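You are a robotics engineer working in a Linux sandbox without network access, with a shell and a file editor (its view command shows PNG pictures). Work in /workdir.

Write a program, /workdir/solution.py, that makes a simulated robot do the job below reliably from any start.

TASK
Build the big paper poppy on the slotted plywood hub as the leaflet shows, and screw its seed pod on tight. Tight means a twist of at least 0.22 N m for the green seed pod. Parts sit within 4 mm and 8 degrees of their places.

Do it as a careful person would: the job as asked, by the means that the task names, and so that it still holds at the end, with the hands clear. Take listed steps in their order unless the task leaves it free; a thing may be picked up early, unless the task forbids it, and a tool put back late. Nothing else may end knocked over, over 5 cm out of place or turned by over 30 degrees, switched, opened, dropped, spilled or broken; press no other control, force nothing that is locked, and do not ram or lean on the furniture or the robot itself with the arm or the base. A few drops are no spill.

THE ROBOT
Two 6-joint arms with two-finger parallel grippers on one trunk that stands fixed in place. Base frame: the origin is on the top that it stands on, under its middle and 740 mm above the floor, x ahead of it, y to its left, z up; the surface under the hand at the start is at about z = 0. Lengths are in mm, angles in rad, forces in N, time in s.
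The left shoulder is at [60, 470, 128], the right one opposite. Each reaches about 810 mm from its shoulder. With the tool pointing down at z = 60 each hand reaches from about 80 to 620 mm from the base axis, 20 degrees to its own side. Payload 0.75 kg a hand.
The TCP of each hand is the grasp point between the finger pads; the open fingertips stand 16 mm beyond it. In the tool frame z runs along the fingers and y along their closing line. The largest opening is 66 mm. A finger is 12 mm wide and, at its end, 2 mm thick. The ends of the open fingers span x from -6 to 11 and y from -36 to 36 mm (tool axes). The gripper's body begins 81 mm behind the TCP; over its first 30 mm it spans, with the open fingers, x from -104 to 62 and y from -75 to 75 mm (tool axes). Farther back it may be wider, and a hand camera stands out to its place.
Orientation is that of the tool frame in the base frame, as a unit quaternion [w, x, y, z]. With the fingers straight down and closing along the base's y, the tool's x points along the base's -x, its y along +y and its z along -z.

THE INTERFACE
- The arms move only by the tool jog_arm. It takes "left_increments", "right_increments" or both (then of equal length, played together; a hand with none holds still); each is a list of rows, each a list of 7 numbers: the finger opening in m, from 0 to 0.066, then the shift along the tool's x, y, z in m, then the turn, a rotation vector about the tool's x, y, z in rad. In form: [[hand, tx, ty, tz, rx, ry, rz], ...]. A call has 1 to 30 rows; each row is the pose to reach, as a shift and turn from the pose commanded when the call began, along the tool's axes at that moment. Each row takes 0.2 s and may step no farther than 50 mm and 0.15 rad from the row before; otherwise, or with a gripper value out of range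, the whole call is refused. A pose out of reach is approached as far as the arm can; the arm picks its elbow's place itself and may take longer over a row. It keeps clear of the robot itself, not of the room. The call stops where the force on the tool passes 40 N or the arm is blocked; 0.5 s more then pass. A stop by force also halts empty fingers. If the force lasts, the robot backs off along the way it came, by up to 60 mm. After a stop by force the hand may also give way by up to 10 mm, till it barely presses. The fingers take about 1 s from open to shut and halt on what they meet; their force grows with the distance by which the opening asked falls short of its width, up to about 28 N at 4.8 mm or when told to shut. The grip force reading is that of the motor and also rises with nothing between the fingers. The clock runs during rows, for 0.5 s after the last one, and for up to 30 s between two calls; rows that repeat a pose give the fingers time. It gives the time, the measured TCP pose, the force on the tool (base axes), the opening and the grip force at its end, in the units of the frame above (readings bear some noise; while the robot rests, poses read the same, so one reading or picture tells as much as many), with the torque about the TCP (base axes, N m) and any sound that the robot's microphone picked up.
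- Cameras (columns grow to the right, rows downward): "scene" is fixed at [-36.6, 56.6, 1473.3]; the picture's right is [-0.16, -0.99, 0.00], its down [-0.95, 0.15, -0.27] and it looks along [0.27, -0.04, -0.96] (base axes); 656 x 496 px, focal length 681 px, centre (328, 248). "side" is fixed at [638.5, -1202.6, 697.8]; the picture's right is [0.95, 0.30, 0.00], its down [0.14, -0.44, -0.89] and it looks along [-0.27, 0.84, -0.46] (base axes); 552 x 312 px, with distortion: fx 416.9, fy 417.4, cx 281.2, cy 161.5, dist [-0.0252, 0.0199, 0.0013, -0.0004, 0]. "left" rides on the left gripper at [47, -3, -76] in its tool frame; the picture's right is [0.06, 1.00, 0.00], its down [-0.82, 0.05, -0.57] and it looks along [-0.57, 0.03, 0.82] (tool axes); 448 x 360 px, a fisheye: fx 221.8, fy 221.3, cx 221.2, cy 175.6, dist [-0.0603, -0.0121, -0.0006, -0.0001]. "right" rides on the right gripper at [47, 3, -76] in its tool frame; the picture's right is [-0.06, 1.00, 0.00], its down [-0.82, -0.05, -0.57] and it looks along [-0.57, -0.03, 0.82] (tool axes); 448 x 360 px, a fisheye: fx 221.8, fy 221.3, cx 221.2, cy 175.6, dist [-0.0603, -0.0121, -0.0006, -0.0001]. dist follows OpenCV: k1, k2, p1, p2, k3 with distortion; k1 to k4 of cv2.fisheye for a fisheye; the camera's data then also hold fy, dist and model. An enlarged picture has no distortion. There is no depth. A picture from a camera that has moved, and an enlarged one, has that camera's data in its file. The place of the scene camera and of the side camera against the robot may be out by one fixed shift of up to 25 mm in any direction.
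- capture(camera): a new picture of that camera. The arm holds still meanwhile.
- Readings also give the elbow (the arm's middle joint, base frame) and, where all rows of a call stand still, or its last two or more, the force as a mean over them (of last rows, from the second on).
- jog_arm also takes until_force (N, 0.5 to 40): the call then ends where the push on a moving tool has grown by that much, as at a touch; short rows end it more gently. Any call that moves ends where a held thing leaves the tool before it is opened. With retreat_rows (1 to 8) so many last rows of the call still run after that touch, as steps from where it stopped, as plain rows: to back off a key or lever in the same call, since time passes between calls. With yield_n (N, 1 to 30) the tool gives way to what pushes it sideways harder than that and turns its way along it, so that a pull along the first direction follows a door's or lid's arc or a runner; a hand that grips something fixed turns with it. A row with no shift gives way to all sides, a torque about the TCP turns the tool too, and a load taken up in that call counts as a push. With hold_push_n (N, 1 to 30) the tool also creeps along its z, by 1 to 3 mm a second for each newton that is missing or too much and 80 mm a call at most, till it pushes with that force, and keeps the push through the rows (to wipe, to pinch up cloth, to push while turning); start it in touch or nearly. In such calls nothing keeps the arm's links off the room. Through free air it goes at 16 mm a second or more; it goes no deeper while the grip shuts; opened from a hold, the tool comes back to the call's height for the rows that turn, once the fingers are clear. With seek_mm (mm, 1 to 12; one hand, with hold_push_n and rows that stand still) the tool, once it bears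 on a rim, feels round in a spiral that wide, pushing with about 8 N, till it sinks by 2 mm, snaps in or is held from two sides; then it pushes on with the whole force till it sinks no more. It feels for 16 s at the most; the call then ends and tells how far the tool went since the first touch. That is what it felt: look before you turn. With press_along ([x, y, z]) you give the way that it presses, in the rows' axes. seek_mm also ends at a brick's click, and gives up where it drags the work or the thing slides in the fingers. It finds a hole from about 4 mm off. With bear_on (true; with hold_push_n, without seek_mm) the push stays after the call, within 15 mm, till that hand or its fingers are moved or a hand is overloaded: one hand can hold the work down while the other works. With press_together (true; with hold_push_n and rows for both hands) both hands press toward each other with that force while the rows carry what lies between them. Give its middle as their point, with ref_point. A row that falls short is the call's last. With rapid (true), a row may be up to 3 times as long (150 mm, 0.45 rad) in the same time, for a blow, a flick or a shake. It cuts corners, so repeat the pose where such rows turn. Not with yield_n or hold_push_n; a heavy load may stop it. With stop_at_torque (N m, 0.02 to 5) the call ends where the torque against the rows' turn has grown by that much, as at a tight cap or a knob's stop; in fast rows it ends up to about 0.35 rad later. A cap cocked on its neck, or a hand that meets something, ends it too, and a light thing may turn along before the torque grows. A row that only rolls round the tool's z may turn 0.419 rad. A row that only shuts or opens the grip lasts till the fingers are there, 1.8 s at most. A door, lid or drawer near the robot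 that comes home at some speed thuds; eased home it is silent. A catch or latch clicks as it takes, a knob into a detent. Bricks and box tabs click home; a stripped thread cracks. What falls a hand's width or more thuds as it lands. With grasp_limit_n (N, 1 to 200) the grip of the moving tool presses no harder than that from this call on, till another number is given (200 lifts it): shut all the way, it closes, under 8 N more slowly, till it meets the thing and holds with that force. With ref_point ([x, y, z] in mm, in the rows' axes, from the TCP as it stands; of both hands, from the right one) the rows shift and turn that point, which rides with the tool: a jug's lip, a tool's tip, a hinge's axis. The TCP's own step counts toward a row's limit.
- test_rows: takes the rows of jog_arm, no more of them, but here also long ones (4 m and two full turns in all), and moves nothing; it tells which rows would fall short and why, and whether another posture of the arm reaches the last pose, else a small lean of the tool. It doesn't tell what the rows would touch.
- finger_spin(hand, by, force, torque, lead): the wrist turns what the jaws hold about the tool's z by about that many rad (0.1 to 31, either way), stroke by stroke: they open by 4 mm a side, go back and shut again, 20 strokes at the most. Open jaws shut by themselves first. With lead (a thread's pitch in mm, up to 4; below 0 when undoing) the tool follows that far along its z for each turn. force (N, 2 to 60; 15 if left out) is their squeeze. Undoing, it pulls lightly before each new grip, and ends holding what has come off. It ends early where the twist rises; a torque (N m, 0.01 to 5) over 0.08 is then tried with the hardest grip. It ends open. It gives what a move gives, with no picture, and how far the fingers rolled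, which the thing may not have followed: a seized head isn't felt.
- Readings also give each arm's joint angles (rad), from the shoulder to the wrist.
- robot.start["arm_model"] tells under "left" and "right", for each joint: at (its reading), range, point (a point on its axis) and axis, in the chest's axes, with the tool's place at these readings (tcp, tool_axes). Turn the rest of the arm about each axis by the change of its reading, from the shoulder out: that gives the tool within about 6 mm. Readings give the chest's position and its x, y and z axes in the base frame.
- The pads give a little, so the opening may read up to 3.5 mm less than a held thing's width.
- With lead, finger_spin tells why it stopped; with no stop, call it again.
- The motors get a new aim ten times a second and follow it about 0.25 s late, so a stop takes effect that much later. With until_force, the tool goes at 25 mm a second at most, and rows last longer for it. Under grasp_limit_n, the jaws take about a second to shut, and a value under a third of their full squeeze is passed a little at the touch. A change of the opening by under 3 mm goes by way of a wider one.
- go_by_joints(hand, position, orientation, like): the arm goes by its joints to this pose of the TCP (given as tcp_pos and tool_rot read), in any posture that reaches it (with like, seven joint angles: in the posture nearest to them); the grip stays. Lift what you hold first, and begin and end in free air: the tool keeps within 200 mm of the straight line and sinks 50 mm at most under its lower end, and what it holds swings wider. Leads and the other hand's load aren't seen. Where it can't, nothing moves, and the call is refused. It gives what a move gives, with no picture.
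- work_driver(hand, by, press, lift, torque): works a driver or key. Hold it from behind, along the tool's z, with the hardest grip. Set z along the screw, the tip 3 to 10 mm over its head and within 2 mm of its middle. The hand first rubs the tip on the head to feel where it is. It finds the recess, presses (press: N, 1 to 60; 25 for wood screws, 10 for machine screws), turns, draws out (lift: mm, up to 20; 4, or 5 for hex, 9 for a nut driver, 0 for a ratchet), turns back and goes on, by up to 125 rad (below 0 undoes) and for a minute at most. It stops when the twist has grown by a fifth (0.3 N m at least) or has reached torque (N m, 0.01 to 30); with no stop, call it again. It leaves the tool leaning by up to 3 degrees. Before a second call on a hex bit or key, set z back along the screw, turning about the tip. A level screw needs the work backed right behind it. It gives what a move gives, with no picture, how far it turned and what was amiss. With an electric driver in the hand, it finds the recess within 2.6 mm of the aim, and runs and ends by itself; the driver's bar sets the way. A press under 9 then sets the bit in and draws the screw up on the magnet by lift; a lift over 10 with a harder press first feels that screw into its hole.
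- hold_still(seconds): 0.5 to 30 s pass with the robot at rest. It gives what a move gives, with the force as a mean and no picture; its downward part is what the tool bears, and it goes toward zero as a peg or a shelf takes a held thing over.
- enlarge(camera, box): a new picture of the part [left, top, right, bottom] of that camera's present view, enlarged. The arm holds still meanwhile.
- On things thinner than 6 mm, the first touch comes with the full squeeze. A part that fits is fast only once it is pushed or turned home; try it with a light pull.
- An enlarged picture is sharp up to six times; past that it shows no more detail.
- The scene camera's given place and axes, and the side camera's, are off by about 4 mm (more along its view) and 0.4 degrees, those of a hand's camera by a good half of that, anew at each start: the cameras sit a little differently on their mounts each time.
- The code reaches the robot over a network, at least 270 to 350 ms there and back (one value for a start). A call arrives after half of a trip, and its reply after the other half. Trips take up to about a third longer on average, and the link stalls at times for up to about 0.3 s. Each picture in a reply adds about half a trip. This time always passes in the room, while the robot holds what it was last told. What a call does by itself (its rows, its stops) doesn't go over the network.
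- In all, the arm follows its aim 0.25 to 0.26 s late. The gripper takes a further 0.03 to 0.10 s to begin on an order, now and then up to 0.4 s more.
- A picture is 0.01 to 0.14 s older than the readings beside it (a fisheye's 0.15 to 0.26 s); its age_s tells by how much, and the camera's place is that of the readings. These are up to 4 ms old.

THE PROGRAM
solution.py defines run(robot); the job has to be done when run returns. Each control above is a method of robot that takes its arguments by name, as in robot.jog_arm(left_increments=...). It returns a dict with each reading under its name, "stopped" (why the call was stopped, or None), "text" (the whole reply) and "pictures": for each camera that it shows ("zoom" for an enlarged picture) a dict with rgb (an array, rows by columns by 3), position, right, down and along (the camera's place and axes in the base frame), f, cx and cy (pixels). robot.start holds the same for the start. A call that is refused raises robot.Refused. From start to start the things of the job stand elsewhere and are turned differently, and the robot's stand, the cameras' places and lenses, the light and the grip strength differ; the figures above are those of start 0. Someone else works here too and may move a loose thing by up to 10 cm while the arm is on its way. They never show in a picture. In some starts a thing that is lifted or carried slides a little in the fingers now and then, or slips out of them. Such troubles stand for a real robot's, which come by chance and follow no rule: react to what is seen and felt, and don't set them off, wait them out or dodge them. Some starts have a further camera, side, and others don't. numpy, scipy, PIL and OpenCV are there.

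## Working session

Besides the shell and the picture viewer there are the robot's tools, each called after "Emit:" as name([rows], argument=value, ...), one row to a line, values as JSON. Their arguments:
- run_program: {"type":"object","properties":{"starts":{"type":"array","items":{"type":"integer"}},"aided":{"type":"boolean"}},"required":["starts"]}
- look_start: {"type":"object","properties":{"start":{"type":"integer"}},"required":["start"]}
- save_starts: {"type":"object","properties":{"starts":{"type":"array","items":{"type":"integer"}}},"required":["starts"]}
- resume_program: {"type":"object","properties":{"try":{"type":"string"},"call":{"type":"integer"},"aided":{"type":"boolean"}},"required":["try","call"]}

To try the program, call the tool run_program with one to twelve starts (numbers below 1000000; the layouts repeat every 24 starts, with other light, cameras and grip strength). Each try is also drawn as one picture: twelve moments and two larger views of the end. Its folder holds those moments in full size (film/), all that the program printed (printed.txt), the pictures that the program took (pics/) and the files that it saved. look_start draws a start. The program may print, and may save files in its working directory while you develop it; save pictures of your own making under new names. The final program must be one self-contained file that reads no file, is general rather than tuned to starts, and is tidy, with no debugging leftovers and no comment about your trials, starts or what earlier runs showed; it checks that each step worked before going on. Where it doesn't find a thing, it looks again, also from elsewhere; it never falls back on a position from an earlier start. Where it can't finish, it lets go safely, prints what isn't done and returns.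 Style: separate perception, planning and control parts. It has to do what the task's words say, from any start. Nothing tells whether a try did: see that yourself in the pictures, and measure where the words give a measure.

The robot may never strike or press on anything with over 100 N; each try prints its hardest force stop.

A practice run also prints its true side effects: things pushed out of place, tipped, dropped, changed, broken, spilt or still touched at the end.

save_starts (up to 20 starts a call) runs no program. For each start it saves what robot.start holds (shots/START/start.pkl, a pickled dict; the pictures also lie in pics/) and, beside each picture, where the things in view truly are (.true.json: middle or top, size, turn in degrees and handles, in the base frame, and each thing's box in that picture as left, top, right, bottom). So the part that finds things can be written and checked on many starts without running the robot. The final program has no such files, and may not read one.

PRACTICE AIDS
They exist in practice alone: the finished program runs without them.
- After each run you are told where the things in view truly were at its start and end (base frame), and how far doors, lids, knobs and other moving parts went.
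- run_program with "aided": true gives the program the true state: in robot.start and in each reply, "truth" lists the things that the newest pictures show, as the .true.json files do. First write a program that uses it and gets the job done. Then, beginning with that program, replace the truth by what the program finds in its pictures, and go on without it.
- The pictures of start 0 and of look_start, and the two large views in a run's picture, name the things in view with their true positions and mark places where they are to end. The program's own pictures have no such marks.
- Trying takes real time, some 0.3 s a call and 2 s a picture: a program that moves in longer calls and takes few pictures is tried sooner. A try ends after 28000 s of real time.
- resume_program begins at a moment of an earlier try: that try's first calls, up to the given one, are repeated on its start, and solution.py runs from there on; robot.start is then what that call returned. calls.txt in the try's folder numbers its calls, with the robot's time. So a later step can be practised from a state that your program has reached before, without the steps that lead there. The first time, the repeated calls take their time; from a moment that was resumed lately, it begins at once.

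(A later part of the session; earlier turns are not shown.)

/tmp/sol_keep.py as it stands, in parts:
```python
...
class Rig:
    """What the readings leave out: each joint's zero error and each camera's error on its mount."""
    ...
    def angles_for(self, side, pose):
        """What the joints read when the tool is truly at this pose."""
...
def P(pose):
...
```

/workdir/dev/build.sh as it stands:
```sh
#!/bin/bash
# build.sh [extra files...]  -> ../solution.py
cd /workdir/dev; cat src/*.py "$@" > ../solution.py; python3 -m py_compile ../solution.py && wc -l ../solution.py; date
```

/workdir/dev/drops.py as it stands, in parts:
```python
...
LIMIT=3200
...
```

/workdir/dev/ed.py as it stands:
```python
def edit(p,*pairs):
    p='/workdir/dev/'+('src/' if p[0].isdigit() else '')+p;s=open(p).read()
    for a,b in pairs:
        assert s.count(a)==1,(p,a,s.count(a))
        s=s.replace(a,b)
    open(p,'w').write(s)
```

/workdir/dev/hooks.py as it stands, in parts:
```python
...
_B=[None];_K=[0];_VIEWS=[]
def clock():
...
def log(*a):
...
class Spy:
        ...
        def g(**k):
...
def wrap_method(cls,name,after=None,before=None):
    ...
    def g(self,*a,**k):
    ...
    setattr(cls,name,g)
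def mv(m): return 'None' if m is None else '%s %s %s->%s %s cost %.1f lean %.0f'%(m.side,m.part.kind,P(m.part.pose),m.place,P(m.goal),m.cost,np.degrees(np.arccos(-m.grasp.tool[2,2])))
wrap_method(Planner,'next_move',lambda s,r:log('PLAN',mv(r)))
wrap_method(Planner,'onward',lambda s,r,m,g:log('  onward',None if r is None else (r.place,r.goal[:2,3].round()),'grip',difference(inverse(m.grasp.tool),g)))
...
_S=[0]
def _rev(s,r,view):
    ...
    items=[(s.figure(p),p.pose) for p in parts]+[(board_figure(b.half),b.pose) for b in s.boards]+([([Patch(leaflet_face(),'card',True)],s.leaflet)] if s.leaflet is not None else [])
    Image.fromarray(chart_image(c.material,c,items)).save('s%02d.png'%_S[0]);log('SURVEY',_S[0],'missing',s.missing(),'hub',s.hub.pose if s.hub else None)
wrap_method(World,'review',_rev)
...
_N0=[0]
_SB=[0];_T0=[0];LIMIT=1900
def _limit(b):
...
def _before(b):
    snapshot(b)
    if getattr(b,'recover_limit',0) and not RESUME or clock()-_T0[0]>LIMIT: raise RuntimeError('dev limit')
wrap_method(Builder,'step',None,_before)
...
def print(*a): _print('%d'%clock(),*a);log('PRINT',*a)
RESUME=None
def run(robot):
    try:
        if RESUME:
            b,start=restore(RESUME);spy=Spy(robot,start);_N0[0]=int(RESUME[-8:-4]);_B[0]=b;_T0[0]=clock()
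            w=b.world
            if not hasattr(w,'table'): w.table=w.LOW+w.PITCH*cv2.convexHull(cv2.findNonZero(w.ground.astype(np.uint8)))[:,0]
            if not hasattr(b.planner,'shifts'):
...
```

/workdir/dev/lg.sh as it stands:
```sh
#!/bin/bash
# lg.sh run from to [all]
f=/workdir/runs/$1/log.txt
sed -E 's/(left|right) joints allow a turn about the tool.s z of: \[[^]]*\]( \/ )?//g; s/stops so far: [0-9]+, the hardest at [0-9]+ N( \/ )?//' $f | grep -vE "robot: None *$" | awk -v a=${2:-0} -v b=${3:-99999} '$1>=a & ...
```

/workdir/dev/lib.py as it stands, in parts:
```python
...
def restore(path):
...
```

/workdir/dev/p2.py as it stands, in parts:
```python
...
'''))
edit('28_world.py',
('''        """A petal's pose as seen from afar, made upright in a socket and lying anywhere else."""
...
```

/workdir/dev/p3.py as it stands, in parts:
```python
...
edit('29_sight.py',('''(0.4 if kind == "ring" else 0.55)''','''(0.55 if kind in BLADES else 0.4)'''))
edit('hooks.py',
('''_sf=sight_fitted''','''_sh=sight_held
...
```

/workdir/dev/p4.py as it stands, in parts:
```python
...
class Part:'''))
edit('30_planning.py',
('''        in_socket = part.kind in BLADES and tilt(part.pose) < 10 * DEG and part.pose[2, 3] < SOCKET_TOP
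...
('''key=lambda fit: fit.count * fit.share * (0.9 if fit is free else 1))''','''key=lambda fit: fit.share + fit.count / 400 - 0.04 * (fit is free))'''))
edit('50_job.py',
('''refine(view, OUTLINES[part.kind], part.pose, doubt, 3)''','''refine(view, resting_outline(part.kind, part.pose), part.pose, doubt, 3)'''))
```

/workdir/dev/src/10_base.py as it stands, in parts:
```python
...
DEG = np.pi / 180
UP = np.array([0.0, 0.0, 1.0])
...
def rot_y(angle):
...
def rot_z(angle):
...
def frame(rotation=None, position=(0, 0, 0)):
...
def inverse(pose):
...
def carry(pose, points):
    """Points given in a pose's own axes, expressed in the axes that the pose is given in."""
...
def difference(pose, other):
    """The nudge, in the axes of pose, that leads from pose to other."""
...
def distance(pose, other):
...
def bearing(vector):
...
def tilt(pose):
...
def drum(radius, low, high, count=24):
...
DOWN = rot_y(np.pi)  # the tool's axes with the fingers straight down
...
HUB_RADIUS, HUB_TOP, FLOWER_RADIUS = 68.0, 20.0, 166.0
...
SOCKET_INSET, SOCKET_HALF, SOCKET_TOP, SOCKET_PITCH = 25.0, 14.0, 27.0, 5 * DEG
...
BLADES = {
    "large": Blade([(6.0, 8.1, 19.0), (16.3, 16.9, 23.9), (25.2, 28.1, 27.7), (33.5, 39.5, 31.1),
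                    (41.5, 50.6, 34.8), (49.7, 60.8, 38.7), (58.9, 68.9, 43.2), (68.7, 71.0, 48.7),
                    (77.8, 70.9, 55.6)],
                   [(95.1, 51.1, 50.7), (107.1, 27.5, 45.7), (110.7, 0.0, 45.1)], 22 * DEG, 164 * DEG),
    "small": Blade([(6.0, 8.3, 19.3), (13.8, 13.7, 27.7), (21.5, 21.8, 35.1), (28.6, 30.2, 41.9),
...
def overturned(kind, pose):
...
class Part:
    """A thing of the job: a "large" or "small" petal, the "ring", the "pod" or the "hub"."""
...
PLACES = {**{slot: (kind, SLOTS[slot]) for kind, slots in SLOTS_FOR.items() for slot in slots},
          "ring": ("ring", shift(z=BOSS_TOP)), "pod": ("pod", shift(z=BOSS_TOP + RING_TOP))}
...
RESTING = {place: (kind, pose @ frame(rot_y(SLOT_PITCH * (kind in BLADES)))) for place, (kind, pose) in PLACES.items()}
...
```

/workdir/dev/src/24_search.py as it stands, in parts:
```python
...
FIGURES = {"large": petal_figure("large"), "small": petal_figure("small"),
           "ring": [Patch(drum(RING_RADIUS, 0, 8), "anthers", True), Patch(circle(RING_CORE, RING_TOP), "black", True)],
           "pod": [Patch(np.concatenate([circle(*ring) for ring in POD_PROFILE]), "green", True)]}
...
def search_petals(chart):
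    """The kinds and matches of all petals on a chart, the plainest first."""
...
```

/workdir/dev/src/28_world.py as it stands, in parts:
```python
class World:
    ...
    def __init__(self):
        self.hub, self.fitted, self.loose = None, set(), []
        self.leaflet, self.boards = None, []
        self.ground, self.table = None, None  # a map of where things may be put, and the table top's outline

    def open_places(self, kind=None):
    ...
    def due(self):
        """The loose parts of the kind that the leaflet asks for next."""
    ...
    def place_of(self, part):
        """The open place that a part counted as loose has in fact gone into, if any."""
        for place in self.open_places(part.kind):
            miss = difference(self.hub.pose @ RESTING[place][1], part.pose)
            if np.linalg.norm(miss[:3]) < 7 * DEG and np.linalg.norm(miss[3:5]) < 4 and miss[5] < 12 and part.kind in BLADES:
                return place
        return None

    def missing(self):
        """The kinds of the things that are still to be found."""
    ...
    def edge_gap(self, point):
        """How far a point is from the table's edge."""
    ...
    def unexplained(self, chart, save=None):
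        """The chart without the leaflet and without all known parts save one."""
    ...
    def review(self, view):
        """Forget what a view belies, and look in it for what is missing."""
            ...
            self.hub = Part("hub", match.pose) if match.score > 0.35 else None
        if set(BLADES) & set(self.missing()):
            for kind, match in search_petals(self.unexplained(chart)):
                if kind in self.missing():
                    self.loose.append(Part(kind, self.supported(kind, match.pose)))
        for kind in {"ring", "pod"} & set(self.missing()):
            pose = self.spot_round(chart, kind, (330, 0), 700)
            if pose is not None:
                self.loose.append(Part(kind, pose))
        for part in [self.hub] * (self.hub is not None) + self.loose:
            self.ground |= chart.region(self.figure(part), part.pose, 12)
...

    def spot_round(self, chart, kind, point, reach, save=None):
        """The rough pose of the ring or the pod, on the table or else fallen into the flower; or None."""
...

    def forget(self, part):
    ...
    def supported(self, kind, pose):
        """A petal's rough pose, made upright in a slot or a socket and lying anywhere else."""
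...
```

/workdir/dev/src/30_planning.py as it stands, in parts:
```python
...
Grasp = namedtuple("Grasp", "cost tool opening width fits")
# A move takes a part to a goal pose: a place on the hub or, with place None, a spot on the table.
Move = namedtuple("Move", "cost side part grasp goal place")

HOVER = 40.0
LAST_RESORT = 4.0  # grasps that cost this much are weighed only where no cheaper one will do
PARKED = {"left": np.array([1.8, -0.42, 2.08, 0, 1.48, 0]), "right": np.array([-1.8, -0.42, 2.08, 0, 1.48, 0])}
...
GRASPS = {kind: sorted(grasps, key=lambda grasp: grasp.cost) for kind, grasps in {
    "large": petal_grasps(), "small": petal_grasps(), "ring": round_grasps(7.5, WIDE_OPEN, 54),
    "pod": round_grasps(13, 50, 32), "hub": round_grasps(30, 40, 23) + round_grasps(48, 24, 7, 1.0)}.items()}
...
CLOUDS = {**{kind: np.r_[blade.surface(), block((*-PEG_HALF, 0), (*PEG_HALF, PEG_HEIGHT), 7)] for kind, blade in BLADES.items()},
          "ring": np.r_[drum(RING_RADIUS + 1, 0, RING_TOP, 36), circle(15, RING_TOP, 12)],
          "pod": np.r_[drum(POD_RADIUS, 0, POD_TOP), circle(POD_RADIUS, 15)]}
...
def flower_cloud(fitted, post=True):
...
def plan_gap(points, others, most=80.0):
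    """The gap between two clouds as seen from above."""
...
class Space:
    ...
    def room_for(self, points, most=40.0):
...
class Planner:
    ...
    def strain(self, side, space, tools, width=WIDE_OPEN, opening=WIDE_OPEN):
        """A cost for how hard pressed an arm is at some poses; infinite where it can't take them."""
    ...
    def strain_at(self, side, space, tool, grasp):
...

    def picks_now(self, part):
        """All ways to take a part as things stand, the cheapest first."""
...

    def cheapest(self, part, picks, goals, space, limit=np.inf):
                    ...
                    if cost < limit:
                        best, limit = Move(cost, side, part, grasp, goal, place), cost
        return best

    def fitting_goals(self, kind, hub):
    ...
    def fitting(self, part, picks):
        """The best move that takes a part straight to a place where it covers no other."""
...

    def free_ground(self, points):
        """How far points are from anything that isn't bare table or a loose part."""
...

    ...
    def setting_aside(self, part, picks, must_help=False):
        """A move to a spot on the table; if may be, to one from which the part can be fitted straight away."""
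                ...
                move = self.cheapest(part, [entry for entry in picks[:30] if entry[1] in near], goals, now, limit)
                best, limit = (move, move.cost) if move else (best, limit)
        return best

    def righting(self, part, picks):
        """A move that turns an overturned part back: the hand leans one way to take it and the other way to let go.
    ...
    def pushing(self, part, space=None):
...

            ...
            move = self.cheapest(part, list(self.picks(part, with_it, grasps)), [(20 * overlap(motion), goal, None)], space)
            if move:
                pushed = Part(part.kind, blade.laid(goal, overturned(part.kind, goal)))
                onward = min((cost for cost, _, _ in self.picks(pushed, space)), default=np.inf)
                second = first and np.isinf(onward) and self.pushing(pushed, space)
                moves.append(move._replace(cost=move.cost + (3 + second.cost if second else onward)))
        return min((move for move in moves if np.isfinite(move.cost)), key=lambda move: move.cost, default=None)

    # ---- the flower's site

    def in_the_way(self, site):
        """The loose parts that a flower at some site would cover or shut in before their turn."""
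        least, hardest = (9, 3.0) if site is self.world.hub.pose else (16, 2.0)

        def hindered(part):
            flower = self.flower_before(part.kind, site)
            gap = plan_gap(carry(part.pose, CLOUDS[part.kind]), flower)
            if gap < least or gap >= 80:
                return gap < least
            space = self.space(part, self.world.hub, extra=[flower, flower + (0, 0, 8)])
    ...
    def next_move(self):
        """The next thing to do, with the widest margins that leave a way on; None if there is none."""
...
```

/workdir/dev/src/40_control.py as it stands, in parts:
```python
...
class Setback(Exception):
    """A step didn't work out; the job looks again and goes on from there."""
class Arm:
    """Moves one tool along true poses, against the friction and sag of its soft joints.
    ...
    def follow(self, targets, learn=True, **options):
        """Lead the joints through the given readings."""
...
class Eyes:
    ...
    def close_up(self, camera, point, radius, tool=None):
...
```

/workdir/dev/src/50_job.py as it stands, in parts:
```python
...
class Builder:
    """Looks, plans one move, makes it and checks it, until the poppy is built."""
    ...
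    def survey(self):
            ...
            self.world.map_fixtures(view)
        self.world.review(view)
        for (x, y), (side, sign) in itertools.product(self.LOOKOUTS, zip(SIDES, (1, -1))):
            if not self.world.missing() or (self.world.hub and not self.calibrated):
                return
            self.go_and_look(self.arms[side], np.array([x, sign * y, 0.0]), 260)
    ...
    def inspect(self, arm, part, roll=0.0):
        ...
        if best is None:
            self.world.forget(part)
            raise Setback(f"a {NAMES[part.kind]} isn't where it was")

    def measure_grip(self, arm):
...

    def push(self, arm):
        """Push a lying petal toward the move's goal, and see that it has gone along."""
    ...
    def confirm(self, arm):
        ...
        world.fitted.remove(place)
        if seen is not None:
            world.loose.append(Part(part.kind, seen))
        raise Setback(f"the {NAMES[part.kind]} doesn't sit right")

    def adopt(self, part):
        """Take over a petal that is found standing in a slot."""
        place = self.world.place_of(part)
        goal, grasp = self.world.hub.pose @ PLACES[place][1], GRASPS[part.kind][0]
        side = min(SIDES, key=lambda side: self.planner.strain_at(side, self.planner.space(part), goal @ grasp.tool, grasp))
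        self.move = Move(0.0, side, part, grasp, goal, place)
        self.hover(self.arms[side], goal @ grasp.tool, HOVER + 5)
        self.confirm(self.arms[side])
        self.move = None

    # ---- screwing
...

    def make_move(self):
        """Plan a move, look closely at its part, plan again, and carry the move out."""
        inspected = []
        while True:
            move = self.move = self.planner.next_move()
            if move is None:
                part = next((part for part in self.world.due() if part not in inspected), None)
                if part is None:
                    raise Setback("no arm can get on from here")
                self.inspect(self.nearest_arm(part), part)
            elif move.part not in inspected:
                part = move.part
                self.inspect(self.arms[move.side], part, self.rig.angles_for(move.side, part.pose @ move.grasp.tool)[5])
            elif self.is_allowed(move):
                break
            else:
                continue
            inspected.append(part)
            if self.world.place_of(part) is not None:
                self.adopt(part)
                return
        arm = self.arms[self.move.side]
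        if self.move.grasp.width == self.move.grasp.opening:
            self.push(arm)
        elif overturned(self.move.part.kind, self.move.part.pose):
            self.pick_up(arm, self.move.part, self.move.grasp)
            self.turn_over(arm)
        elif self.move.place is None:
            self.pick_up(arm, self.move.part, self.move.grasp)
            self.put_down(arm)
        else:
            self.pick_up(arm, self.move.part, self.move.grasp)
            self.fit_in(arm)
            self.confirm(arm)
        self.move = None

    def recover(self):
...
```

```bash
cd /workdir/dev; rm -rf src_bak2; cp -r src src_bak2; cat > /tmp/e.py <<'E'
from ed import edit
edit('28_world.py',
('''        self.leaflet, self.boards = None, []
''','''        self.leaflet, self.boards = None, []
        self.phantoms = []  # parts that seemed to be there from afar, and weren't on a closer look
'''),
('''        for place in self.open_places(part.kind):
            miss = difference(self.hub.pose @ RESTING[place][1], part.pose)
            if np.linalg.norm(miss[:3]) < 7 * DEG and np.linalg.norm(miss[3:5]) < 4 and miss[5] < 12 and part.kind in BLADES:
                return place
        return None
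''','''        for place in self.open_places(part.kind) * (part in self.due()):
            seat = self.hub.pose @ RESTING[place][1]
            turn = np.linalg.norm(difference(seat, part.pose)[:3]) if part.kind in BLADES else tilt(part.pose)
            x, y, z = carry(inverse(seat), part.pose[:3, 3])
            if turn < 7 * DEG and np.hypot(x, y) < 4 and z < 12:
                return place
        return None
'''),
('''        if set(BLADES) & set(self.missing()):
            for kind, match in search_petals(self.unexplained(chart)):
                if kind in self.missing():
                    self.loose.append(Part(kind, self.supported(kind, match.pose)))
        for kind in {"ring", "pod"} & set(self.missing()):
            pose = self.spot_round(chart, kind, (330, 0), 700)
            if pose is not None:
                self.loose.append(Part(kind, pose))
''','''        for place in self.open_places() * (self.hub is not None):
            kind, seat = RESTING[place]
            if kind in BLADES and kind in self.missing() and chart.match(FIGURES[kind], self.hub.pose @ seat, 6).score > 0.6:
                self.take_in(kind, self.hub.pose @ seat)
        if set(BLADES) & set(self.missing()):
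            for kind, match in search_petals(self.unexplained(chart)):
                self.take_in(kind, self.supported(kind, match.pose))
        for kind in {"ring", "pod"} & set(self.missing()):
            self.take_in(kind, self.spot_round(chart, kind, (330, 0), 700))
'''),
('''    def spot_round(self''','''    def take_in(self, kind, pose):
        """Count a find as a loose part if one of its kind is missing, and if it isn't known to be a phantom."""
        others = [part for part in self.phantoms + self.loose if part.kind == kind]
        if pose is not None and kind in self.missing() and all(distance(part.pose, pose) > 20 for part in others):
            self.loose.append(Part(kind, pose))

    def spot_round(self'''))
edit('30_planning.py',
('''    def picks_now(self, part):''','''    def touching_flower(self):
        """The loose parts that lie in, on or under the flower."""
        flower = carry(self.world.hub.pose, flower_cloud(self.world.fitted))
        return [part for part in self.world.loose if plan_gap(carry(part.pose, CLOUDS[part.kind]), flower) < 3]

    def fallen(self):
        """The loose parts that rest on the flower alone, and would go along with it."""
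        return [part for part in self.touching_flower() if carry(part.pose, CLOUDS[part.kind])[:, 2].min() > SOCKET_TOP - 10]

    def picks_now(self, part):'''),
('''    # ---- the flower's site
''','''    def tipping(self):
        """A move that holds the flower on edge over a free spot, to shed what has fallen into it."""
        hub, best = self.world.hub, None
        around = self.space(hub, *self.fallen())
        picks = self.picks_now(hub) or sorted(self.picks(hub, around), key=lambda entry: entry[0])
        swept = np.r_[drum(FLOWER_RADIUS, 20, 60, 60), drum(125, 60, 100, 60)]
        spots = [(cost, carry(spot, BLADES["large"].middle) * (1, 1, 0)) for cost, spot in self.spots(Part("large", np.eye(4)))]
        for side in SIDES:
            pick = next((entry for entry in picks if entry[1] == side and entry[2].tool[2, 2] < -0.999), None)
            for cost, spot in spots * (pick is not None):
                outward = self.rig.arms[side].outward(spot)
                tool = frame(rot_z(bearing(outward)) @ rot_y(-TIPPED) @ DOWN, spot + 80 * outward + (FLOWER_RADIUS + 25) * UP)
                goal, upright = tool @ inverse(pick[2].tool), frame(rot_z(bearing(outward)) @ DOWN, tool[:3, 3])
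                cost += pick[0] + max(250 - self.world.edge_gap(spot[:2]), 0) / 60
                if best is None or cost < best.cost - 0.05:
                    cost += self.strain(side, around, (tool, upright), pick[2].width, pick[2].width)
                    room = min(around.room_for(carry(pose @ inverse(pick[2].tool), swept)) for pose in (tool, upright))
                    if room > 20 and cost < (best.cost if best else np.inf):
                        best = Move(cost, side, hub, pick[2], goal, None)
        return best

    # ---- the flower's site
'''),
('''            if move:
                return move
        return None

    def best_move(self):
        world = self.world
''','''            if move:
                return move
        return None

    def rescue(self, part):
        """A move that takes a fallen part out of the flower, until that has failed too often."""
        picks = self.picks_now(part) * (self.failures[part] < 2)
        if overturned(part.kind, part.pose):
            return self.righting(part, picks)
        return (part in self.world.due() and self.fitting(part, picks)) or self.setting_aside(part, picks)

    def best_move(self):
        world, fallen = self.world, self.fallen()
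        if fallen or not world.due():
            self.site = world.hub.pose
            move = next(filter(None, map(self.rescue, fallen)), None)
            return move or (self.tipping() if not fallen or self.daring == self.DARING[-1] else None)
'''),
('''HOVER = 40.0
''','''HOVER, TIPPED = 40.0, 80 * DEG
'''))
edit('50_job.py',
('''        self.world.review(view)
        for (x, y)''','''        self.world.review(view)
        if self.world.missing() and self.world.hub and self.calibrated:
            self.world.review(self.eyes.close_up("scene", self.world.hub.pose[:3, 3], FLOWER_RADIUS + 30))
        for (x, y)'''),
('''            self.world.forget(part)
            raise Setback(f"a {NAMES[part.kind]} isn't where it was")''','''            self.world.forget(part)
            self.world.phantoms.append(part)
            raise Setback(f"a {NAMES[part.kind]} isn't where it was")'''),
('''    def push(self, arm):''','''    def tip_out(self, arm):
        """Hold the flower on edge and roll it right round, so that what lies in it slides off; then set it back."""
        tool = self.move.goal @ inverse(self.grip)
        upright, tipped = (self.rig.angles_for(arm.side, pose)[:5] for pose in (frame(DOWN, tool[:3, 3]), tool))
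        end = np.copysign(self.HALF_STROKE, arm.angles[5])
        self.travel(arm, np.r_[upright, end])
        arm.follow([np.r_[tipped, end], np.r_[tipped, -end], np.r_[tipped, end], np.r_[upright, end]])
        self.move = self.move._replace(goal=self.move.part.pose)
        self.world.loose = [part for part in self.world.loose if part not in self.planner.fallen()]
        self.put_down(arm)

    def push(self, arm):'''),
('''        """Take over a petal that is found standing in a slot."""
        place = self.world.place_of(part)
        goal, grasp = self.world.hub.pose @ PLACES[place][1], GRASPS[part.kind][0]
        side = min(SIDES, key=lambda side: self.planner.strain_at(side, self.planner.space(part), goal @ grasp.tool, grasp))
        self.move = Move(0.0, side, part, grasp, goal, place)
        self.hover(self.arms[side], goal @ grasp.tool, HOVER + 5)
        self.confirm(self.arms[side])
        self.move = None
''','''        """Take over a part that is found in its place on the flower."""
        self.move = self.planner.adopting(part)
        self.hover(self.arms[self.move.side], self.move.goal @ self.move.grasp.tool, HOVER + 5)
        self.confirm(self.arms[self.move.side])
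'''),
('''        if seen is not None:
            world.loose.append(Part(part.kind, seen))
''','''        (world.phantoms if seen is None else world.loose).append(part if seen is None else Part(part.kind, seen))
'''),
('''    def make_move(self):
        """Plan a move, look closely at its part, plan again, and carry the move out."""
        inspected = []
        while True:
            move = self.move = self.planner.next_move()
            if move is None:
                part = next((part for part in self.world.due() if part not in inspected), None)
                if part is None:
                    raise Setback("no arm can get on from here")
                self.inspect(self.nearest_arm(part), part)
            elif move.part not in inspected:
                part = move.part
                self.inspect(self.arms[move.side], part, self.rig.angles_for(move.side, part.pose @ move.grasp.tool)[5])
            elif self.is_allowed(move):
                break
            else:
                continue
            inspected.append(part)
            if self.world.place_of(part) is not None:
                self.adopt(part)
                return
        arm = self.arms[self.move.side]
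        if self.move.grasp.width == self.move.grasp.opening:
            self.push(arm)
        elif overturned(self.move.part.kind, self.move.part.pose):
            self.pick_up(arm, self.move.part, self.move.grasp)
            self.turn_over(arm)
        elif self.move.place is None:
            self.pick_up(arm, self.move.part, self.move.grasp)
            self.put_down(arm)
        else:
            self.pick_up(arm, self.move.part, self.move.grasp)
            self.fit_in(arm)
            self.confirm(arm)
        self.move = None
''','''    def settle_move(self):
        """Plan, look closely at what the plan rests on, and plan again, until the move's part has been seen."""
        inspected = []
        while True:
            placed_by_luck = [part for part in self.world.loose if self.world.place_of(part) is not None]
            doubtful = [part for part in self.planner.touching_flower() if part not in inspected]
            if placed_by_luck:
                return self.planner.adopting(placed_by_luck[0])
            move = self.move = None if doubtful else self.planner.next_move()
            if move is None:
                doubtful += [part for part in self.world.due() if part not in inspected]
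                if not doubtful:
                    raise Setback("no arm can get on from here")
                self.inspect(self.nearest_arm(doubtful[0]), doubtful[0])
                inspected.append(doubtful[0])
            elif move.part not in inspected:
                self.inspect(self.arms[move.side], move.part, self.rig.angles_for(move.side, move.part.pose @ move.grasp.tool)[5])
                inspected.append(move.part)
            elif self.is_allowed(move):
                return move

    def make_move(self):
        move = self.move = self.settle_move()
        arm = self.arms[move.side]
        if move.action == "adopt":
            self.hover(arm, move.goal @ move.grasp.tool, HOVER + 5)
        elif move.action == "push":
            self.push(arm)
        else:
            self.pick_up(arm, move.part, move.grasp)
            {"fit": self.fit_in, "shift": self.put_down, "turn": self.turn_over, "tip": self.tip_out}[move.action](arm)
        if move.place is not None:
            self.confirm(arm)
        self.move, self.world.phantoms = None, []
'''),
('''    def adopt(self, part):
        """Take over a part that is found in its place on the flower."""
        self.move = self.planner.adopting(part)
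        self.hover(self.arms[self.move.side], self.move.goal @ self.move.grasp.tool, HOVER + 5)
        self.confirm(self.arms[self.move.side])

''',''))
edit('30_planning.py',
('''# A move takes a part to a goal pose: a place on the hub or, with place None, a spot on the table.
Move = namedtuple("Move", "cost side part grasp goal place")''','''# A move takes a part to a goal pose: a place on the hub or, with place None, a spot on or over the table.
# Its action is to "fit" or "adopt" the part there, or else to "shift", "push", "turn" or "tip" it.
Move = namedtuple("Move", "cost side part grasp goal place action")'''),
('''                        best, limit = Move(cost, side, part, grasp, goal, place), cost
        return best
''','''                        best, limit = Move(cost, side, part, grasp, goal, place, "shift" if place is None else "fit"), cost
        return best
'''),
('''    def free_ground(self, points):''','''    def adopting(self, part):
        """The move that takes over a part which has dropped into its place."""
        place, grasp, space = self.world.place_of(part), GRASPS[part.kind][0], self.space(part)
        goals = [goal for _, goal, other in self.fitting_goals(part.kind, self.world.hub.pose) if other == place]
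        moves = [Move(self.strain_at(side, space, goal @ grasp.tool, grasp), side, part, grasp, goal, place, "adopt")
                 for side in SIDES for goal in goals]
        return min(moves, key=lambda move: (move.cost, np.linalg.norm(move.goal[:3, 3] - self.rig.arms[move.side].shoulder)))

    def free_ground(self, points):'''),
('''            best, limit = (move, move.cost) if move else (best, limit)
        return best

    def pushing''','''            best, limit = (move._replace(action="turn"), move.cost) if move else (best, limit)
        return best

    def pushing'''),
("moves.append(move._replace(cost=move.cost + (3 + second.cost if second else onward)))","moves.append(move._replace(cost=move.cost + (3 + second.cost if second else onward), action=\"push\"))"),
("best = Move(cost, side, hub, pick[2], goal, None)","best = Move(cost, side, hub, pick[2], goal, None, \"tip\")"))
E
PYTHONPATH=. python3 /tmp/e.py; cat > /tmp/a.py <<'E'
exec(open('/workdir/dev/study.py').read().split("if __name__")[0])
import glob
for r in ('040_start49','040_start50','040_start54'):
    f=sorted(glob.glob(f'/workdir/runs/{r}/state*.pkl'))[-1]
    b,start=restore(f);pl=b.planner;w=b.world;w.phantoms=[]
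    for k in b.rig.arms.values(): k.refused=[]
    print(f,[p.kind for p in w.loose],w.missing())
    t0=time.time();m=pl.next_move()
    print('t%.0f'%(time.time()-t0),m and (m.action,m.side,m.part.kind,P(m.goal),m.cost,m.grasp.width,pl.daring))
    if m and m.action=='tip': print(b.rig.angles_for(m.side,m.goal@m.grasp.tool).round(2))
E
python3 /tmp/a.py
```

```text
/workdir/runs/040_start49/state0927.pkl ['ring', 'pod'] ['small', 'small']
t11 None
/workdir/runs/040_start50/state0786.pkl [] ['pod']
t24 None
/workdir/runs/040_start54/state0741.pkl ['pod'] ['ring']
t23 None
```

```bash
cd /workdir/dev; cat > /tmp/a.py <<'E'
exec(open('/workdir/dev/study.py').read().split("if __name__")[0])
import glob
for r in ('040_start49','040_start50','040_start54'):
    f=sorted(glob.glob(f'/workdir/runs/{r}/state*.pkl'))[-1]
    b,start=restore(f);pl=b.planner;w=b.world;w.phantoms=[];pl.site=w.hub.pose
    for k in b.rig.arms.values(): k.refused=[]
    for pl.daring in (0,3,7):
        picks=pl.picks_now(w.hub);print(r,pl.daring,len(picks),[(round(c,1),s,g.width,g.tool[2,2].round(2)) for c,s,g in picks[:3]])
    sp=pl.spots(Part('large',np.eye(4)));print(len(sp))
    around=pl.space(w.hub);swept = np.r_[drum(FLOWER_RADIUS, 20, 60, 60), drum(125, 60, 100, 60)]
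    for c,s in sp[::max(1,len(sp)//4)]:
        spot=carry(s,BLADES['large'].middle)*(1,1,0)
        for side in SIDES:
            o=b.rig.arms[side].outward(spot);tool = frame(rot_z(bearing(o)) @ rot_y(-TIPPED) @ DOWN, spot + 80 * o + (FLOWER_RADIUS + 25) * UP)
            print(spot.round(),side,b.rig.angles_for(side,tool).round(2),pl.strain(side,around,(tool,),7,7),round(around.room_for(carry(tool@inverse(GRASPS['hub'][0].tool),swept))))
E
python3 /tmp/a.py; python3 - <<'E'
exec(open('/workdir/dev/lib.py').read())
st=pickle.load(open('/workdir/shots/0/start.pkl','rb'));rig=Rig(st);k=rig.arms['right'];print(k.low.round(2),k.high.round(2),k.upper,k.fore,k.hand,k.crank)
E
```

```text
040_start49 0 117 [(np.float64(0.6), 'right', 23, np.float64(-0.98)), (1.0, 'right', 7, np.float64(-1.0)), (1.0, 'right', 7, np.float64(-1.0))]
040_start49 3 226 [(np.float64(0.6), 'right', 23, np.float64(-1.0)), (np.float64(0.6), 'right', 23, np.float64(-0.98)), (np.float64(0.8), 'right', 23, np.float64(-1.0))]
040_start49 7 234 [(np.float64(0.6), 'right', 23, np.float64(-1.0)), (np.float64(0.6), 'right', 23, np.float64(-0.98)), (np.float64(0.8), 'right', 23, np.float64(-1.0))]
8102
[138.  75.   0.] left [-1.38  0.01  2.3  -3.12  0.56 -3.12] inf 1
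[138.  75.   0.] right [ 1.43  0.42  1.68  3.13  0.36 -3.11] inf 37
[ 251. -595.    0.] left [-1.4   1.28  0.2   0.02  0.27  0.02] inf 40
[ 251. -595.    0.] right [-0.57 -0.62  2.84  3.13  0.47 -3.11] inf 40
[ 287. -627.    0.] left [-1.37  1.28  0.2   0.02  0.27  0.02] inf 40
[ 287. -627.    0.] right [-0.6  -0.4   2.71 -3.16  0.56  3.18] inf 40
[444. 575.   0.] left [ 0.26  0.    2.31  3.16  0.56 -3.12] inf 40
[444. 575.   0.] right [ 1.22  1.28  0.19 -0.01  0.27  0.03] inf 40
[579. 567.   0.] left [0.18 0.36 1.79 3.16 0.39 3.16] inf 40
[579. 567.   0.] right [ 1.11  1.29  0.19 -0.01  0.27  0.03] inf 40
040_start50 0 184 [(1.0, 'left', 7, np.float64(-1.0)), (1.0, 'right', 7, np.float64(-1.0)), (1.0, 'left', 7, np.float64(-1.0))]
040_start50 3 355 [(np.float64(0.8), 'left', 23, np.float64(-1.0)), (np.float64(0.8), 'right', 23, np.float64(-1.0)), (np.float64(0.8), 'left', 23, np.float64(-1.0))]
040_start50 7 369 [(np.float64(0.8), 'left', 23, np.float64(-1.0)), (np.float64(0.8), 'right', 23, np.float64(-1.0)), (np.float64(0.8), 'left', 23, np.float64(-1.0))]
8617
[118. 200.   0.] left [-1.37 -0.4   2.71  3.13  0.52  3.12] inf 36
[118. 200.   0.] right [ 1.48  0.84  0.93 -3.17  0.06 -3.14] inf 40
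[ 463. -482.    0.] left [-1.18  1.27  0.19 -0.01  0.24 -0.02] inf 40
[ 463. -482.    0.] right [-0.04  0.02  2.28 -3.17  0.6   3.15] inf 40
[386. 587.   0.] left [ 0.33 -0.14  2.48 -3.15  0.55  3.12] inf 40
[386. 587.   0.] right [ 1.27  1.28  0.18 -0.02  0.31  0.01] inf 40
[ 560. -384.    0.] left [-1.05  1.27  0.19 -0.01  0.24 -0.02] inf 40
[ 560. -384.    0.] right [ 0.17  0.31  1.87  3.12  0.47 -3.14] inf 40
[ 223. -576.    0.] left [-1.43  1.28  0.19 -0.01  0.24 -0.02] inf 40
[ 223. -576.    0.] right [-0.58 -0.83  2.91 -3.17  0.37 -3.14] inf 40
040_start54 0 151 [(1.0, 'left', 7, np.float64(-1.0)), (1.0, 'right', 7, np.float64(-1.0)), (1.0, 'left', 7, np.float64(-1.0))]
040_start54 3 294 [(np.float64(0.6), 'left', 23, np.float64(-1.0)), (np.float64(0.6), 'right', 23, np.float64(-1.0)), (np.float64(0.6), 'left', 23, np.float64(-1.0))]
040_start54 7 308 [(np.float64(0.6), 'left', 23, np.float64(-1.0)), (np.float64(0.6), 'right', 23, np.float64(-1.0)), (np.float64(0.6), 'left', 23, np.float64(-1.0))]
8880
[109. 127.   0.] left [-1.44 -0.15  2.49  3.17  0.6  -3.18] inf 5
[109. 127.   0.] right [1.48 0.56 1.44 3.17 0.27 3.2 ] inf 34
[376. 527.   0.] left [ 0.17 -0.23  2.57  3.17  0.6  -3.18] inf 40
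[376. 527.   0.] right [1.26 1.27 0.19 0.02 0.29 0.05] inf 40
[309. 581.   0.] left [ 0.41 -0.42  2.72  3.17  0.56 -3.18] inf 40
[309. 581.   0.] right [1.33 1.28 0.19 0.02 0.29 0.05] inf 40
[128. 267.   0.] left [-1.25 -0.71  2.88  3.17  0.43  3.11] inf 25
[128. 267.   0.] right [1.47 1.22 0.19 0.02 0.34 0.05] inf 21
[-3.05 -1.82  0.03 -3.05 -1.83 -3.05] [3.05 1.22 2.87 3.05 2.2  3.05] 305.8862533687972 300.0140496710112 199.73930509541682 0.1958580424345191
```

```bash
cd /workdir/dev; cat > /tmp/e.py <<'E'
from ed import edit
import re
s=open('src/30_planning.py').read()
old=s[s.index("    def tipping(self):"):s.index("    # ---- the flower's site")]
edit('30_planning.py',(old,'''    def tipping(self):
        """A move that holds the flower on edge over a free spot, to shed what has fallen into it."""
        hub, best, limit = self.world.hub, None, np.inf
        around = self.space(hub, *self.fallen())
        picks = [pick for pick in self.picks_now(hub) or self.picks(hub, around) if pick[2].tool[2, 2] < -0.999]
        swept = np.r_[drum(FLOWER_RADIUS, 20, 60, 60), drum(125, 60, 100, 60)]
        spots = [(cost, carry(spot, BLADES["large"].middle) * (1, 1, 0)) for cost, spot in self.spots(Part("large", np.eye(4)))]
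        spots = sorted(((cost + max(250 - self.world.edge_gap(spot[:2]), 0) / 60, spot) for cost, spot in spots[::5]), key=lambda entry: entry[0])
        for pick_cost, side, grasp in (min(own, key=lambda pick: pick[0]) for own in
                                       ([pick for pick in picks if pick[1] == side] for side in SIDES) if own):
            for (cost, spot), turn in itertools.product(spots, (1.4, -1.4)):
                if cost + pick_cost > limit - 0.05:
                    break
                way = rot_z(bearing(self.rig.arms[side].outward(spot)) + turn)
                middle = spot + 80 * way[:, 0] + (FLOWER_RADIUS + 25) * UP
                tools = [frame(way @ rot_y(-tip) @ DOWN, middle) for tip in (0, TIPPED / 2, TIPPED)]
                cost += pick_cost + self.strain(side, around, tools, grasp.width, grasp.width)
                goals = [tool @ inverse(grasp.tool) for tool in tools]
                if cost < limit and all(around.room_for(carry(goal, swept)) > 20 for goal in goals):
                    best, limit = Move(cost, side, hub, grasp, goals[-1], None, "tip"), cost
        return best

'''))
E
PYTHONPATH=. python3 /tmp/e.py; cat > /tmp/a.py <<'E'
exec(open('/workdir/dev/study.py').read().split("if __name__")[0])
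import glob
for r in ('040_start49','040_start50','040_start54'):
    f=sorted(glob.glob(f'/workdir/runs/{r}/state*.pkl'))[-1]
    b,start=restore(f);pl=b.planner;w=b.world;w.phantoms=[]
    for k in b.rig.arms.values(): k.refused=[]
    print(f,[p.kind for p in w.loose],w.missing())
    t0=time.time();m=pl.next_move()
    print('t%.0f'%(time.time()-t0),m and (m.action,m.side,m.part.kind,P(m.goal),m.cost,m.grasp.width,pl.daring))
    if m and m.action=='tip':
        tool=m.goal@m.grasp.tool;print(b.rig.angles_for(m.side,tool).round(2),b.rig.angles_for(m.side,frame(DOWN,tool[:3,3])).round(2))
E
python3 /tmp/a.py; grep STEP ../runs/040_start5[04]/log.txt | awk '{printf "%s:%s ",$2,$5}'; ./lg.sh 040_start50 1060 1075 | tail -5;./lg.sh 040_start54 990 1005 | tail -4
```

```text
/workdir/runs/040_start49/state0927.pkl ['ring', 'pod'] ['small', 'small']
t1 ('tip', 'right', 'hub', '[515.5 -618.2 177.6 | yaw -81.7 tilt 80.0]', np.float64(1.2671498190433472), 7, 0.0)
[ 0.25  0.42  1.7  -1.38  1.56  2.15] [-0.2   0.35  1.23 -0.01  1.57 -0.17]
/workdir/runs/040_start50/state0786.pkl [] ['pod']
t1 ('tip', 'right', 'hub', '[90.3 -166.9 177.6 | yaw 137.9 tilt 80.0]', np.float64(1.178813941496241), 7, 0.0)
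[ 0.54 -0.06  2.39  1.22  1.7  -2.36] [ 1.29 -0.26  1.97 -0.02  1.46  1.3 ]
/workdir/runs/040_start54/state0741.pkl ['pod'] ['ring']
t1 ('tip', 'left', 'hub', '[559.8 576.6 177.6 | yaw 76.8 tilt 80.0]', np.float64(1.2981506452836162), 7, 0.0)
[-0.32  0.5   1.54  1.41  1.57 -2.09] [0.09 0.47 1.02 0.03 1.65 0.07]
2:2 44:19 132:55 174:70 214:91 277:134 347:175 388:194 453:233 520:271 605:315 685:362 725:380 810:433 873:459 926:490 962:508 STEP:fitted STEP:fitted STEP:fitted STEP:fitted STEP:fitted STEP:fitted 2:2 94:39 135:58 175:78 218:98 295:142 362:180 407:201 477:240 513:257 574:291 632:324 670:342 748:390 787:408 852:449 954:509 STEP:fitted STEP:fitted STEP:fitted STEP:fitted STEP:fitted 1062   sink [499.9   3.7  24.8] [ 1.6 -2.1  1.2]
1063   gap 32.50 25.80
1071 DROPPED ('pod', 9) at [363.7 17.9 149.4 | yaw -100.7 tilt 13.2]
1072 PRINT Setback: dropped on purpose.
1074 STEP call 569 fitted ['0', '1', '2', '3', '4', '5', '6', '7', 'ring']
 992   gap 54.90 32.80
1000 DROPPED ('ring', 8) at [301.5 -14.0 113.6 | yaw -100.2 tilt 0.2]
1001 PRINT Setback: dropped on purpose.
1002 STEP call 529 fitted ['0', '1', '2', '3', '4', '5', '6', '7']
```

```bash
cd /workdir/dev; python3 - <<'E'
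s=open('hooks.py').read()
s=s.replace("RESUME=None\n","RESUME=None\n")
s=s.replace("""            b,start=restore(RESUME);spy=Spy(robot,start);_N0[0]=int(RESUME[-8:-4]);_B[0]=b;_T0[0]=clock()
            w=b.world
""","""            def off(f):
                b=restore(f)[0];return abs(max(a.reply.get('clock',0) for a in b.arms.values())-robot.start['clock'])
            path=min(RESUME,key=off)
            b,start=restore(path);spy=Spy(robot,start);_N0[0]=int(path[-8:-4]);_B[0]=b;_T0[0]=clock()
            w=b.world
            if not hasattr(w,'phantoms'):
                w.phantoms=[]
                for a in b.arms.values(): a.kin.refused=[]
""")
s=s.replace("'%s %s %s->%s %s cost %.1f lean %.0f'%(m.side,","'%s %s %s %s->%s %s cost %.1f lean %.0f'%(m.action,m.side,")
s=s.replace("wrap_method(Planner,'next_move'","wrap_method(Planner,'adopting',lambda s,r,p:log('PLAN',mv(r)))\nwrap_method(Builder,'is_allowed',lambda s,r,m:r or log('  not allowed'))\nwrap_method(Planner,'next_move'")
s=s.replace("log('SURVEY',_S[0],'missing',s.missing(),'hub',s.hub.pose if s.hub else None)","log('SURVEY',_S[0],'missing',s.missing(),'hub',s.hub.pose if s.hub else None,*[p.kind[0]+str(p.pose[:3,3].round().astype(int)) for p in s.loose][:3])")
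s=s.replace("RESUME=None","RESUME=['/workdir/runs/040_start54/state0529.pkl','/workdir/runs/040_start49/state0683.pkl']")
s+='''
_follow=Arm.follow
def follow(self,targets,*a,**k):
    if len(targets)==4 and sys._getframe(1).f_code.co_name=='tip_out':
        for t in targets:
            _follow(self,[t]);self.robot.capture(camera=self.side);log('  tip',self.angles,self.gap,self.force,self.moment)
    else: _follow(self,targets,*a,**k)
Arm.follow=follow
_screw=Builder.screw
def screw(self):
    if NO_SCREW: raise RuntimeError('dev limit')
    _screw(self)
Builder.screw=screw
NO_SCREW=bool(RESUME)
'''
s=s.replace("_SB=[0];_T0=[0];LIMIT=1900","_SB=[0];_T0=[0];LIMIT=1900").replace("clock()-_T0[0]>LIMIT:","clock()-_T0[0]>(750 if RESUME else LIMIT):")
open('hooks.py','w').write(s)
E
timeout 200 python3 study.py 0 17; ./build.sh dbg.py hooks.py
```

```text
0 13 t2/10 l:r>(96,88)0.4 r:s>(136,-162)0.4 r:h>(329,-9)0.1 L6 L0 L2 L4 R5 R1 R7(2.6) R3 Lr Rp
17 13 t1/7 l:p>(193,128)0.8 l:s>(116,113)0.5 L0 L6 L4 l:l>(446,390)7.6 L2 R5 L3 R7 R1(1.3) Lr Lp
2811 ../solution.py
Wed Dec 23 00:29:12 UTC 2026
```

Emit:
resume_program(try="040_start54", call=529, aided=true)

```text
start 54: the program ran to its end; ended at 1195 s after 94 calls; force stops 0; side effects: none; picture: runs/041_start54/film.png
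truly, at the start (base frame, mm): slotted plywood hub middle [407.0, -68.0, 30.0], turned -77.0 degrees; large red petal middle [301.0, 495.0, 8.0], turned -46.0 degrees; large red petal middle [570.0, 367.0, 8.0], turned -87.0 degrees; large red petal middle [252.0, 237.0, 36.0], turned 92.0 degrees; large red petal middle [449.0, 156.0, 18.0], turned 89.0 degrees; small orange petal middle [287.0, -243.0, 53.0], turned -96.0 degrees; small orange petal middle [124.0, -236.0, 9.0], turned -93.0 degrees; small orange petal middle [326.0, -399.0, 9.0], turned 177.0 degrees; small orange petal middle [490.0, -292.0, 9.0], turned -62.0 degrees; black stamen ring middle [165.0, 1.0, 6.0], turned -81.0 degrees; green seed pod middle [263.0, -101.0, 15.0], turned -55.0 degrees; large petal board middle [337.0, 258.0, 14.0], turned -88.0 degrees; small petal board middle [354.0, -268.0, 14.0], turned -96.0 degrees; leaflet middle [646.0, 45.0, 133.0], turned -90.0 degrees
truly, at the end (base frame, mm): slotted plywood hub middle [345.0, -6.0, 30.0], turned -46.0 degrees; large red petal middle [422.0, 67.0, 30.0], turned 44.0 degrees; large red petal middle [272.0, 70.0, 30.0], turned 134.0 degrees; large red petal middle [269.0, -79.0, 30.0], turned -136.0 degrees; large red petal middle [418.0, -83.0, 30.0], turned -46.0 degrees; small orange petal middle [418.0, -8.0, 47.0], turned -1.0 degrees; small orange petal middle [347.0, 67.0, 47.0], turned 89.0 degrees; small orange petal middle [272.0, -4.0, 47.0], turned 179.0 degrees; small orange petal middle [344.0, -79.0, 47.0], turned -91.0 degrees; black stamen ring middle [345.0, -7.0, 45.0], turned -114.0 degrees; green seed pod middle [345.0, -6.0, 73.0], turned -132.0 degrees
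1042 Setback: the right arm stopped: stopped in row 6 (right hand): the held thing left the tool; the commanded pose is now the measured one.
1194 dev limit
```

Emit:
resume_program(try="040_start49", call=683, aided=true)

```text
start 49: the program ran to its end; ended at 2484 s after 258 calls; force stops 0; side effects: none; picture: runs/042_start49/film.png
truly, at the start (base frame, mm): slotted plywood hub middle [301.0, -71.0, 30.0], turned -94.0 degrees; large red petal middle [236.0, 356.0, 14.0], turned -69.0 degrees; large red petal middle [470.0, 410.0, 8.0], turned 18.0 degrees; large red petal middle [285.0, 194.0, 36.0], turned 90.0 degrees; large red petal middle [481.0, 105.0, 20.0], turned 151.0 degrees; small orange petal middle [229.0, -281.0, 15.0], turned -43.0 degrees; small orange petal middle [507.0, -54.0, 9.0], turned 113.0 degrees; small orange petal middle [285.0, -414.0, 53.0], turned -90.0 degrees; small orange petal middle [460.0, -476.0, 9.0], turned 41.0 degrees; black stamen ring middle [101.0, -31.0, 6.0], turned 11.0 degrees; green seed pod middle [140.0, -152.0, 15.0], turned -105.0 degrees; large petal board middle [371.0, 213.0, 14.0], turned -90.0 degrees; small petal board middle [354.0, -304.0, 14.0], turned -90.0 degrees; leaflet middle [702.0, -70.0, 133.0], turned -91.0 degrees
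truly, at the end (base frame, mm): slotted plywood hub middle [370.0, -65.0, 30.0], turned -48.0 degrees; large red petal middle [440.0, -144.0, 30.0], turned -48.0 degrees; large red petal middle [291.0, -136.0, 30.0], turned -138.0 degrees; large red petal middle [449.0, 5.0, 30.0], turned 42.0 degrees; large red petal middle [299.0, 14.0, 30.0], turned 132.0 degrees; small orange petal middle [366.0, -138.0, 47.0], turned -93.0 degrees; small orange petal middle [374.0, 8.0, 47.0], turned 87.0 degrees; small orange petal middle [297.0, -60.0, 47.0], turned 177.0 degrees; small orange petal middle [416.0, -458.0, 9.0], turned -105.0 degrees; black stamen ring middle [370.0, -64.0, 45.0], turned -43.0 degrees; green seed pod middle [370.0, -65.0, 73.0], turned -176.0 degrees
1937 Setback: a small petal isn't where it was.
2058 Setback: a small petal isn't where it was.
2483 dev limit
```

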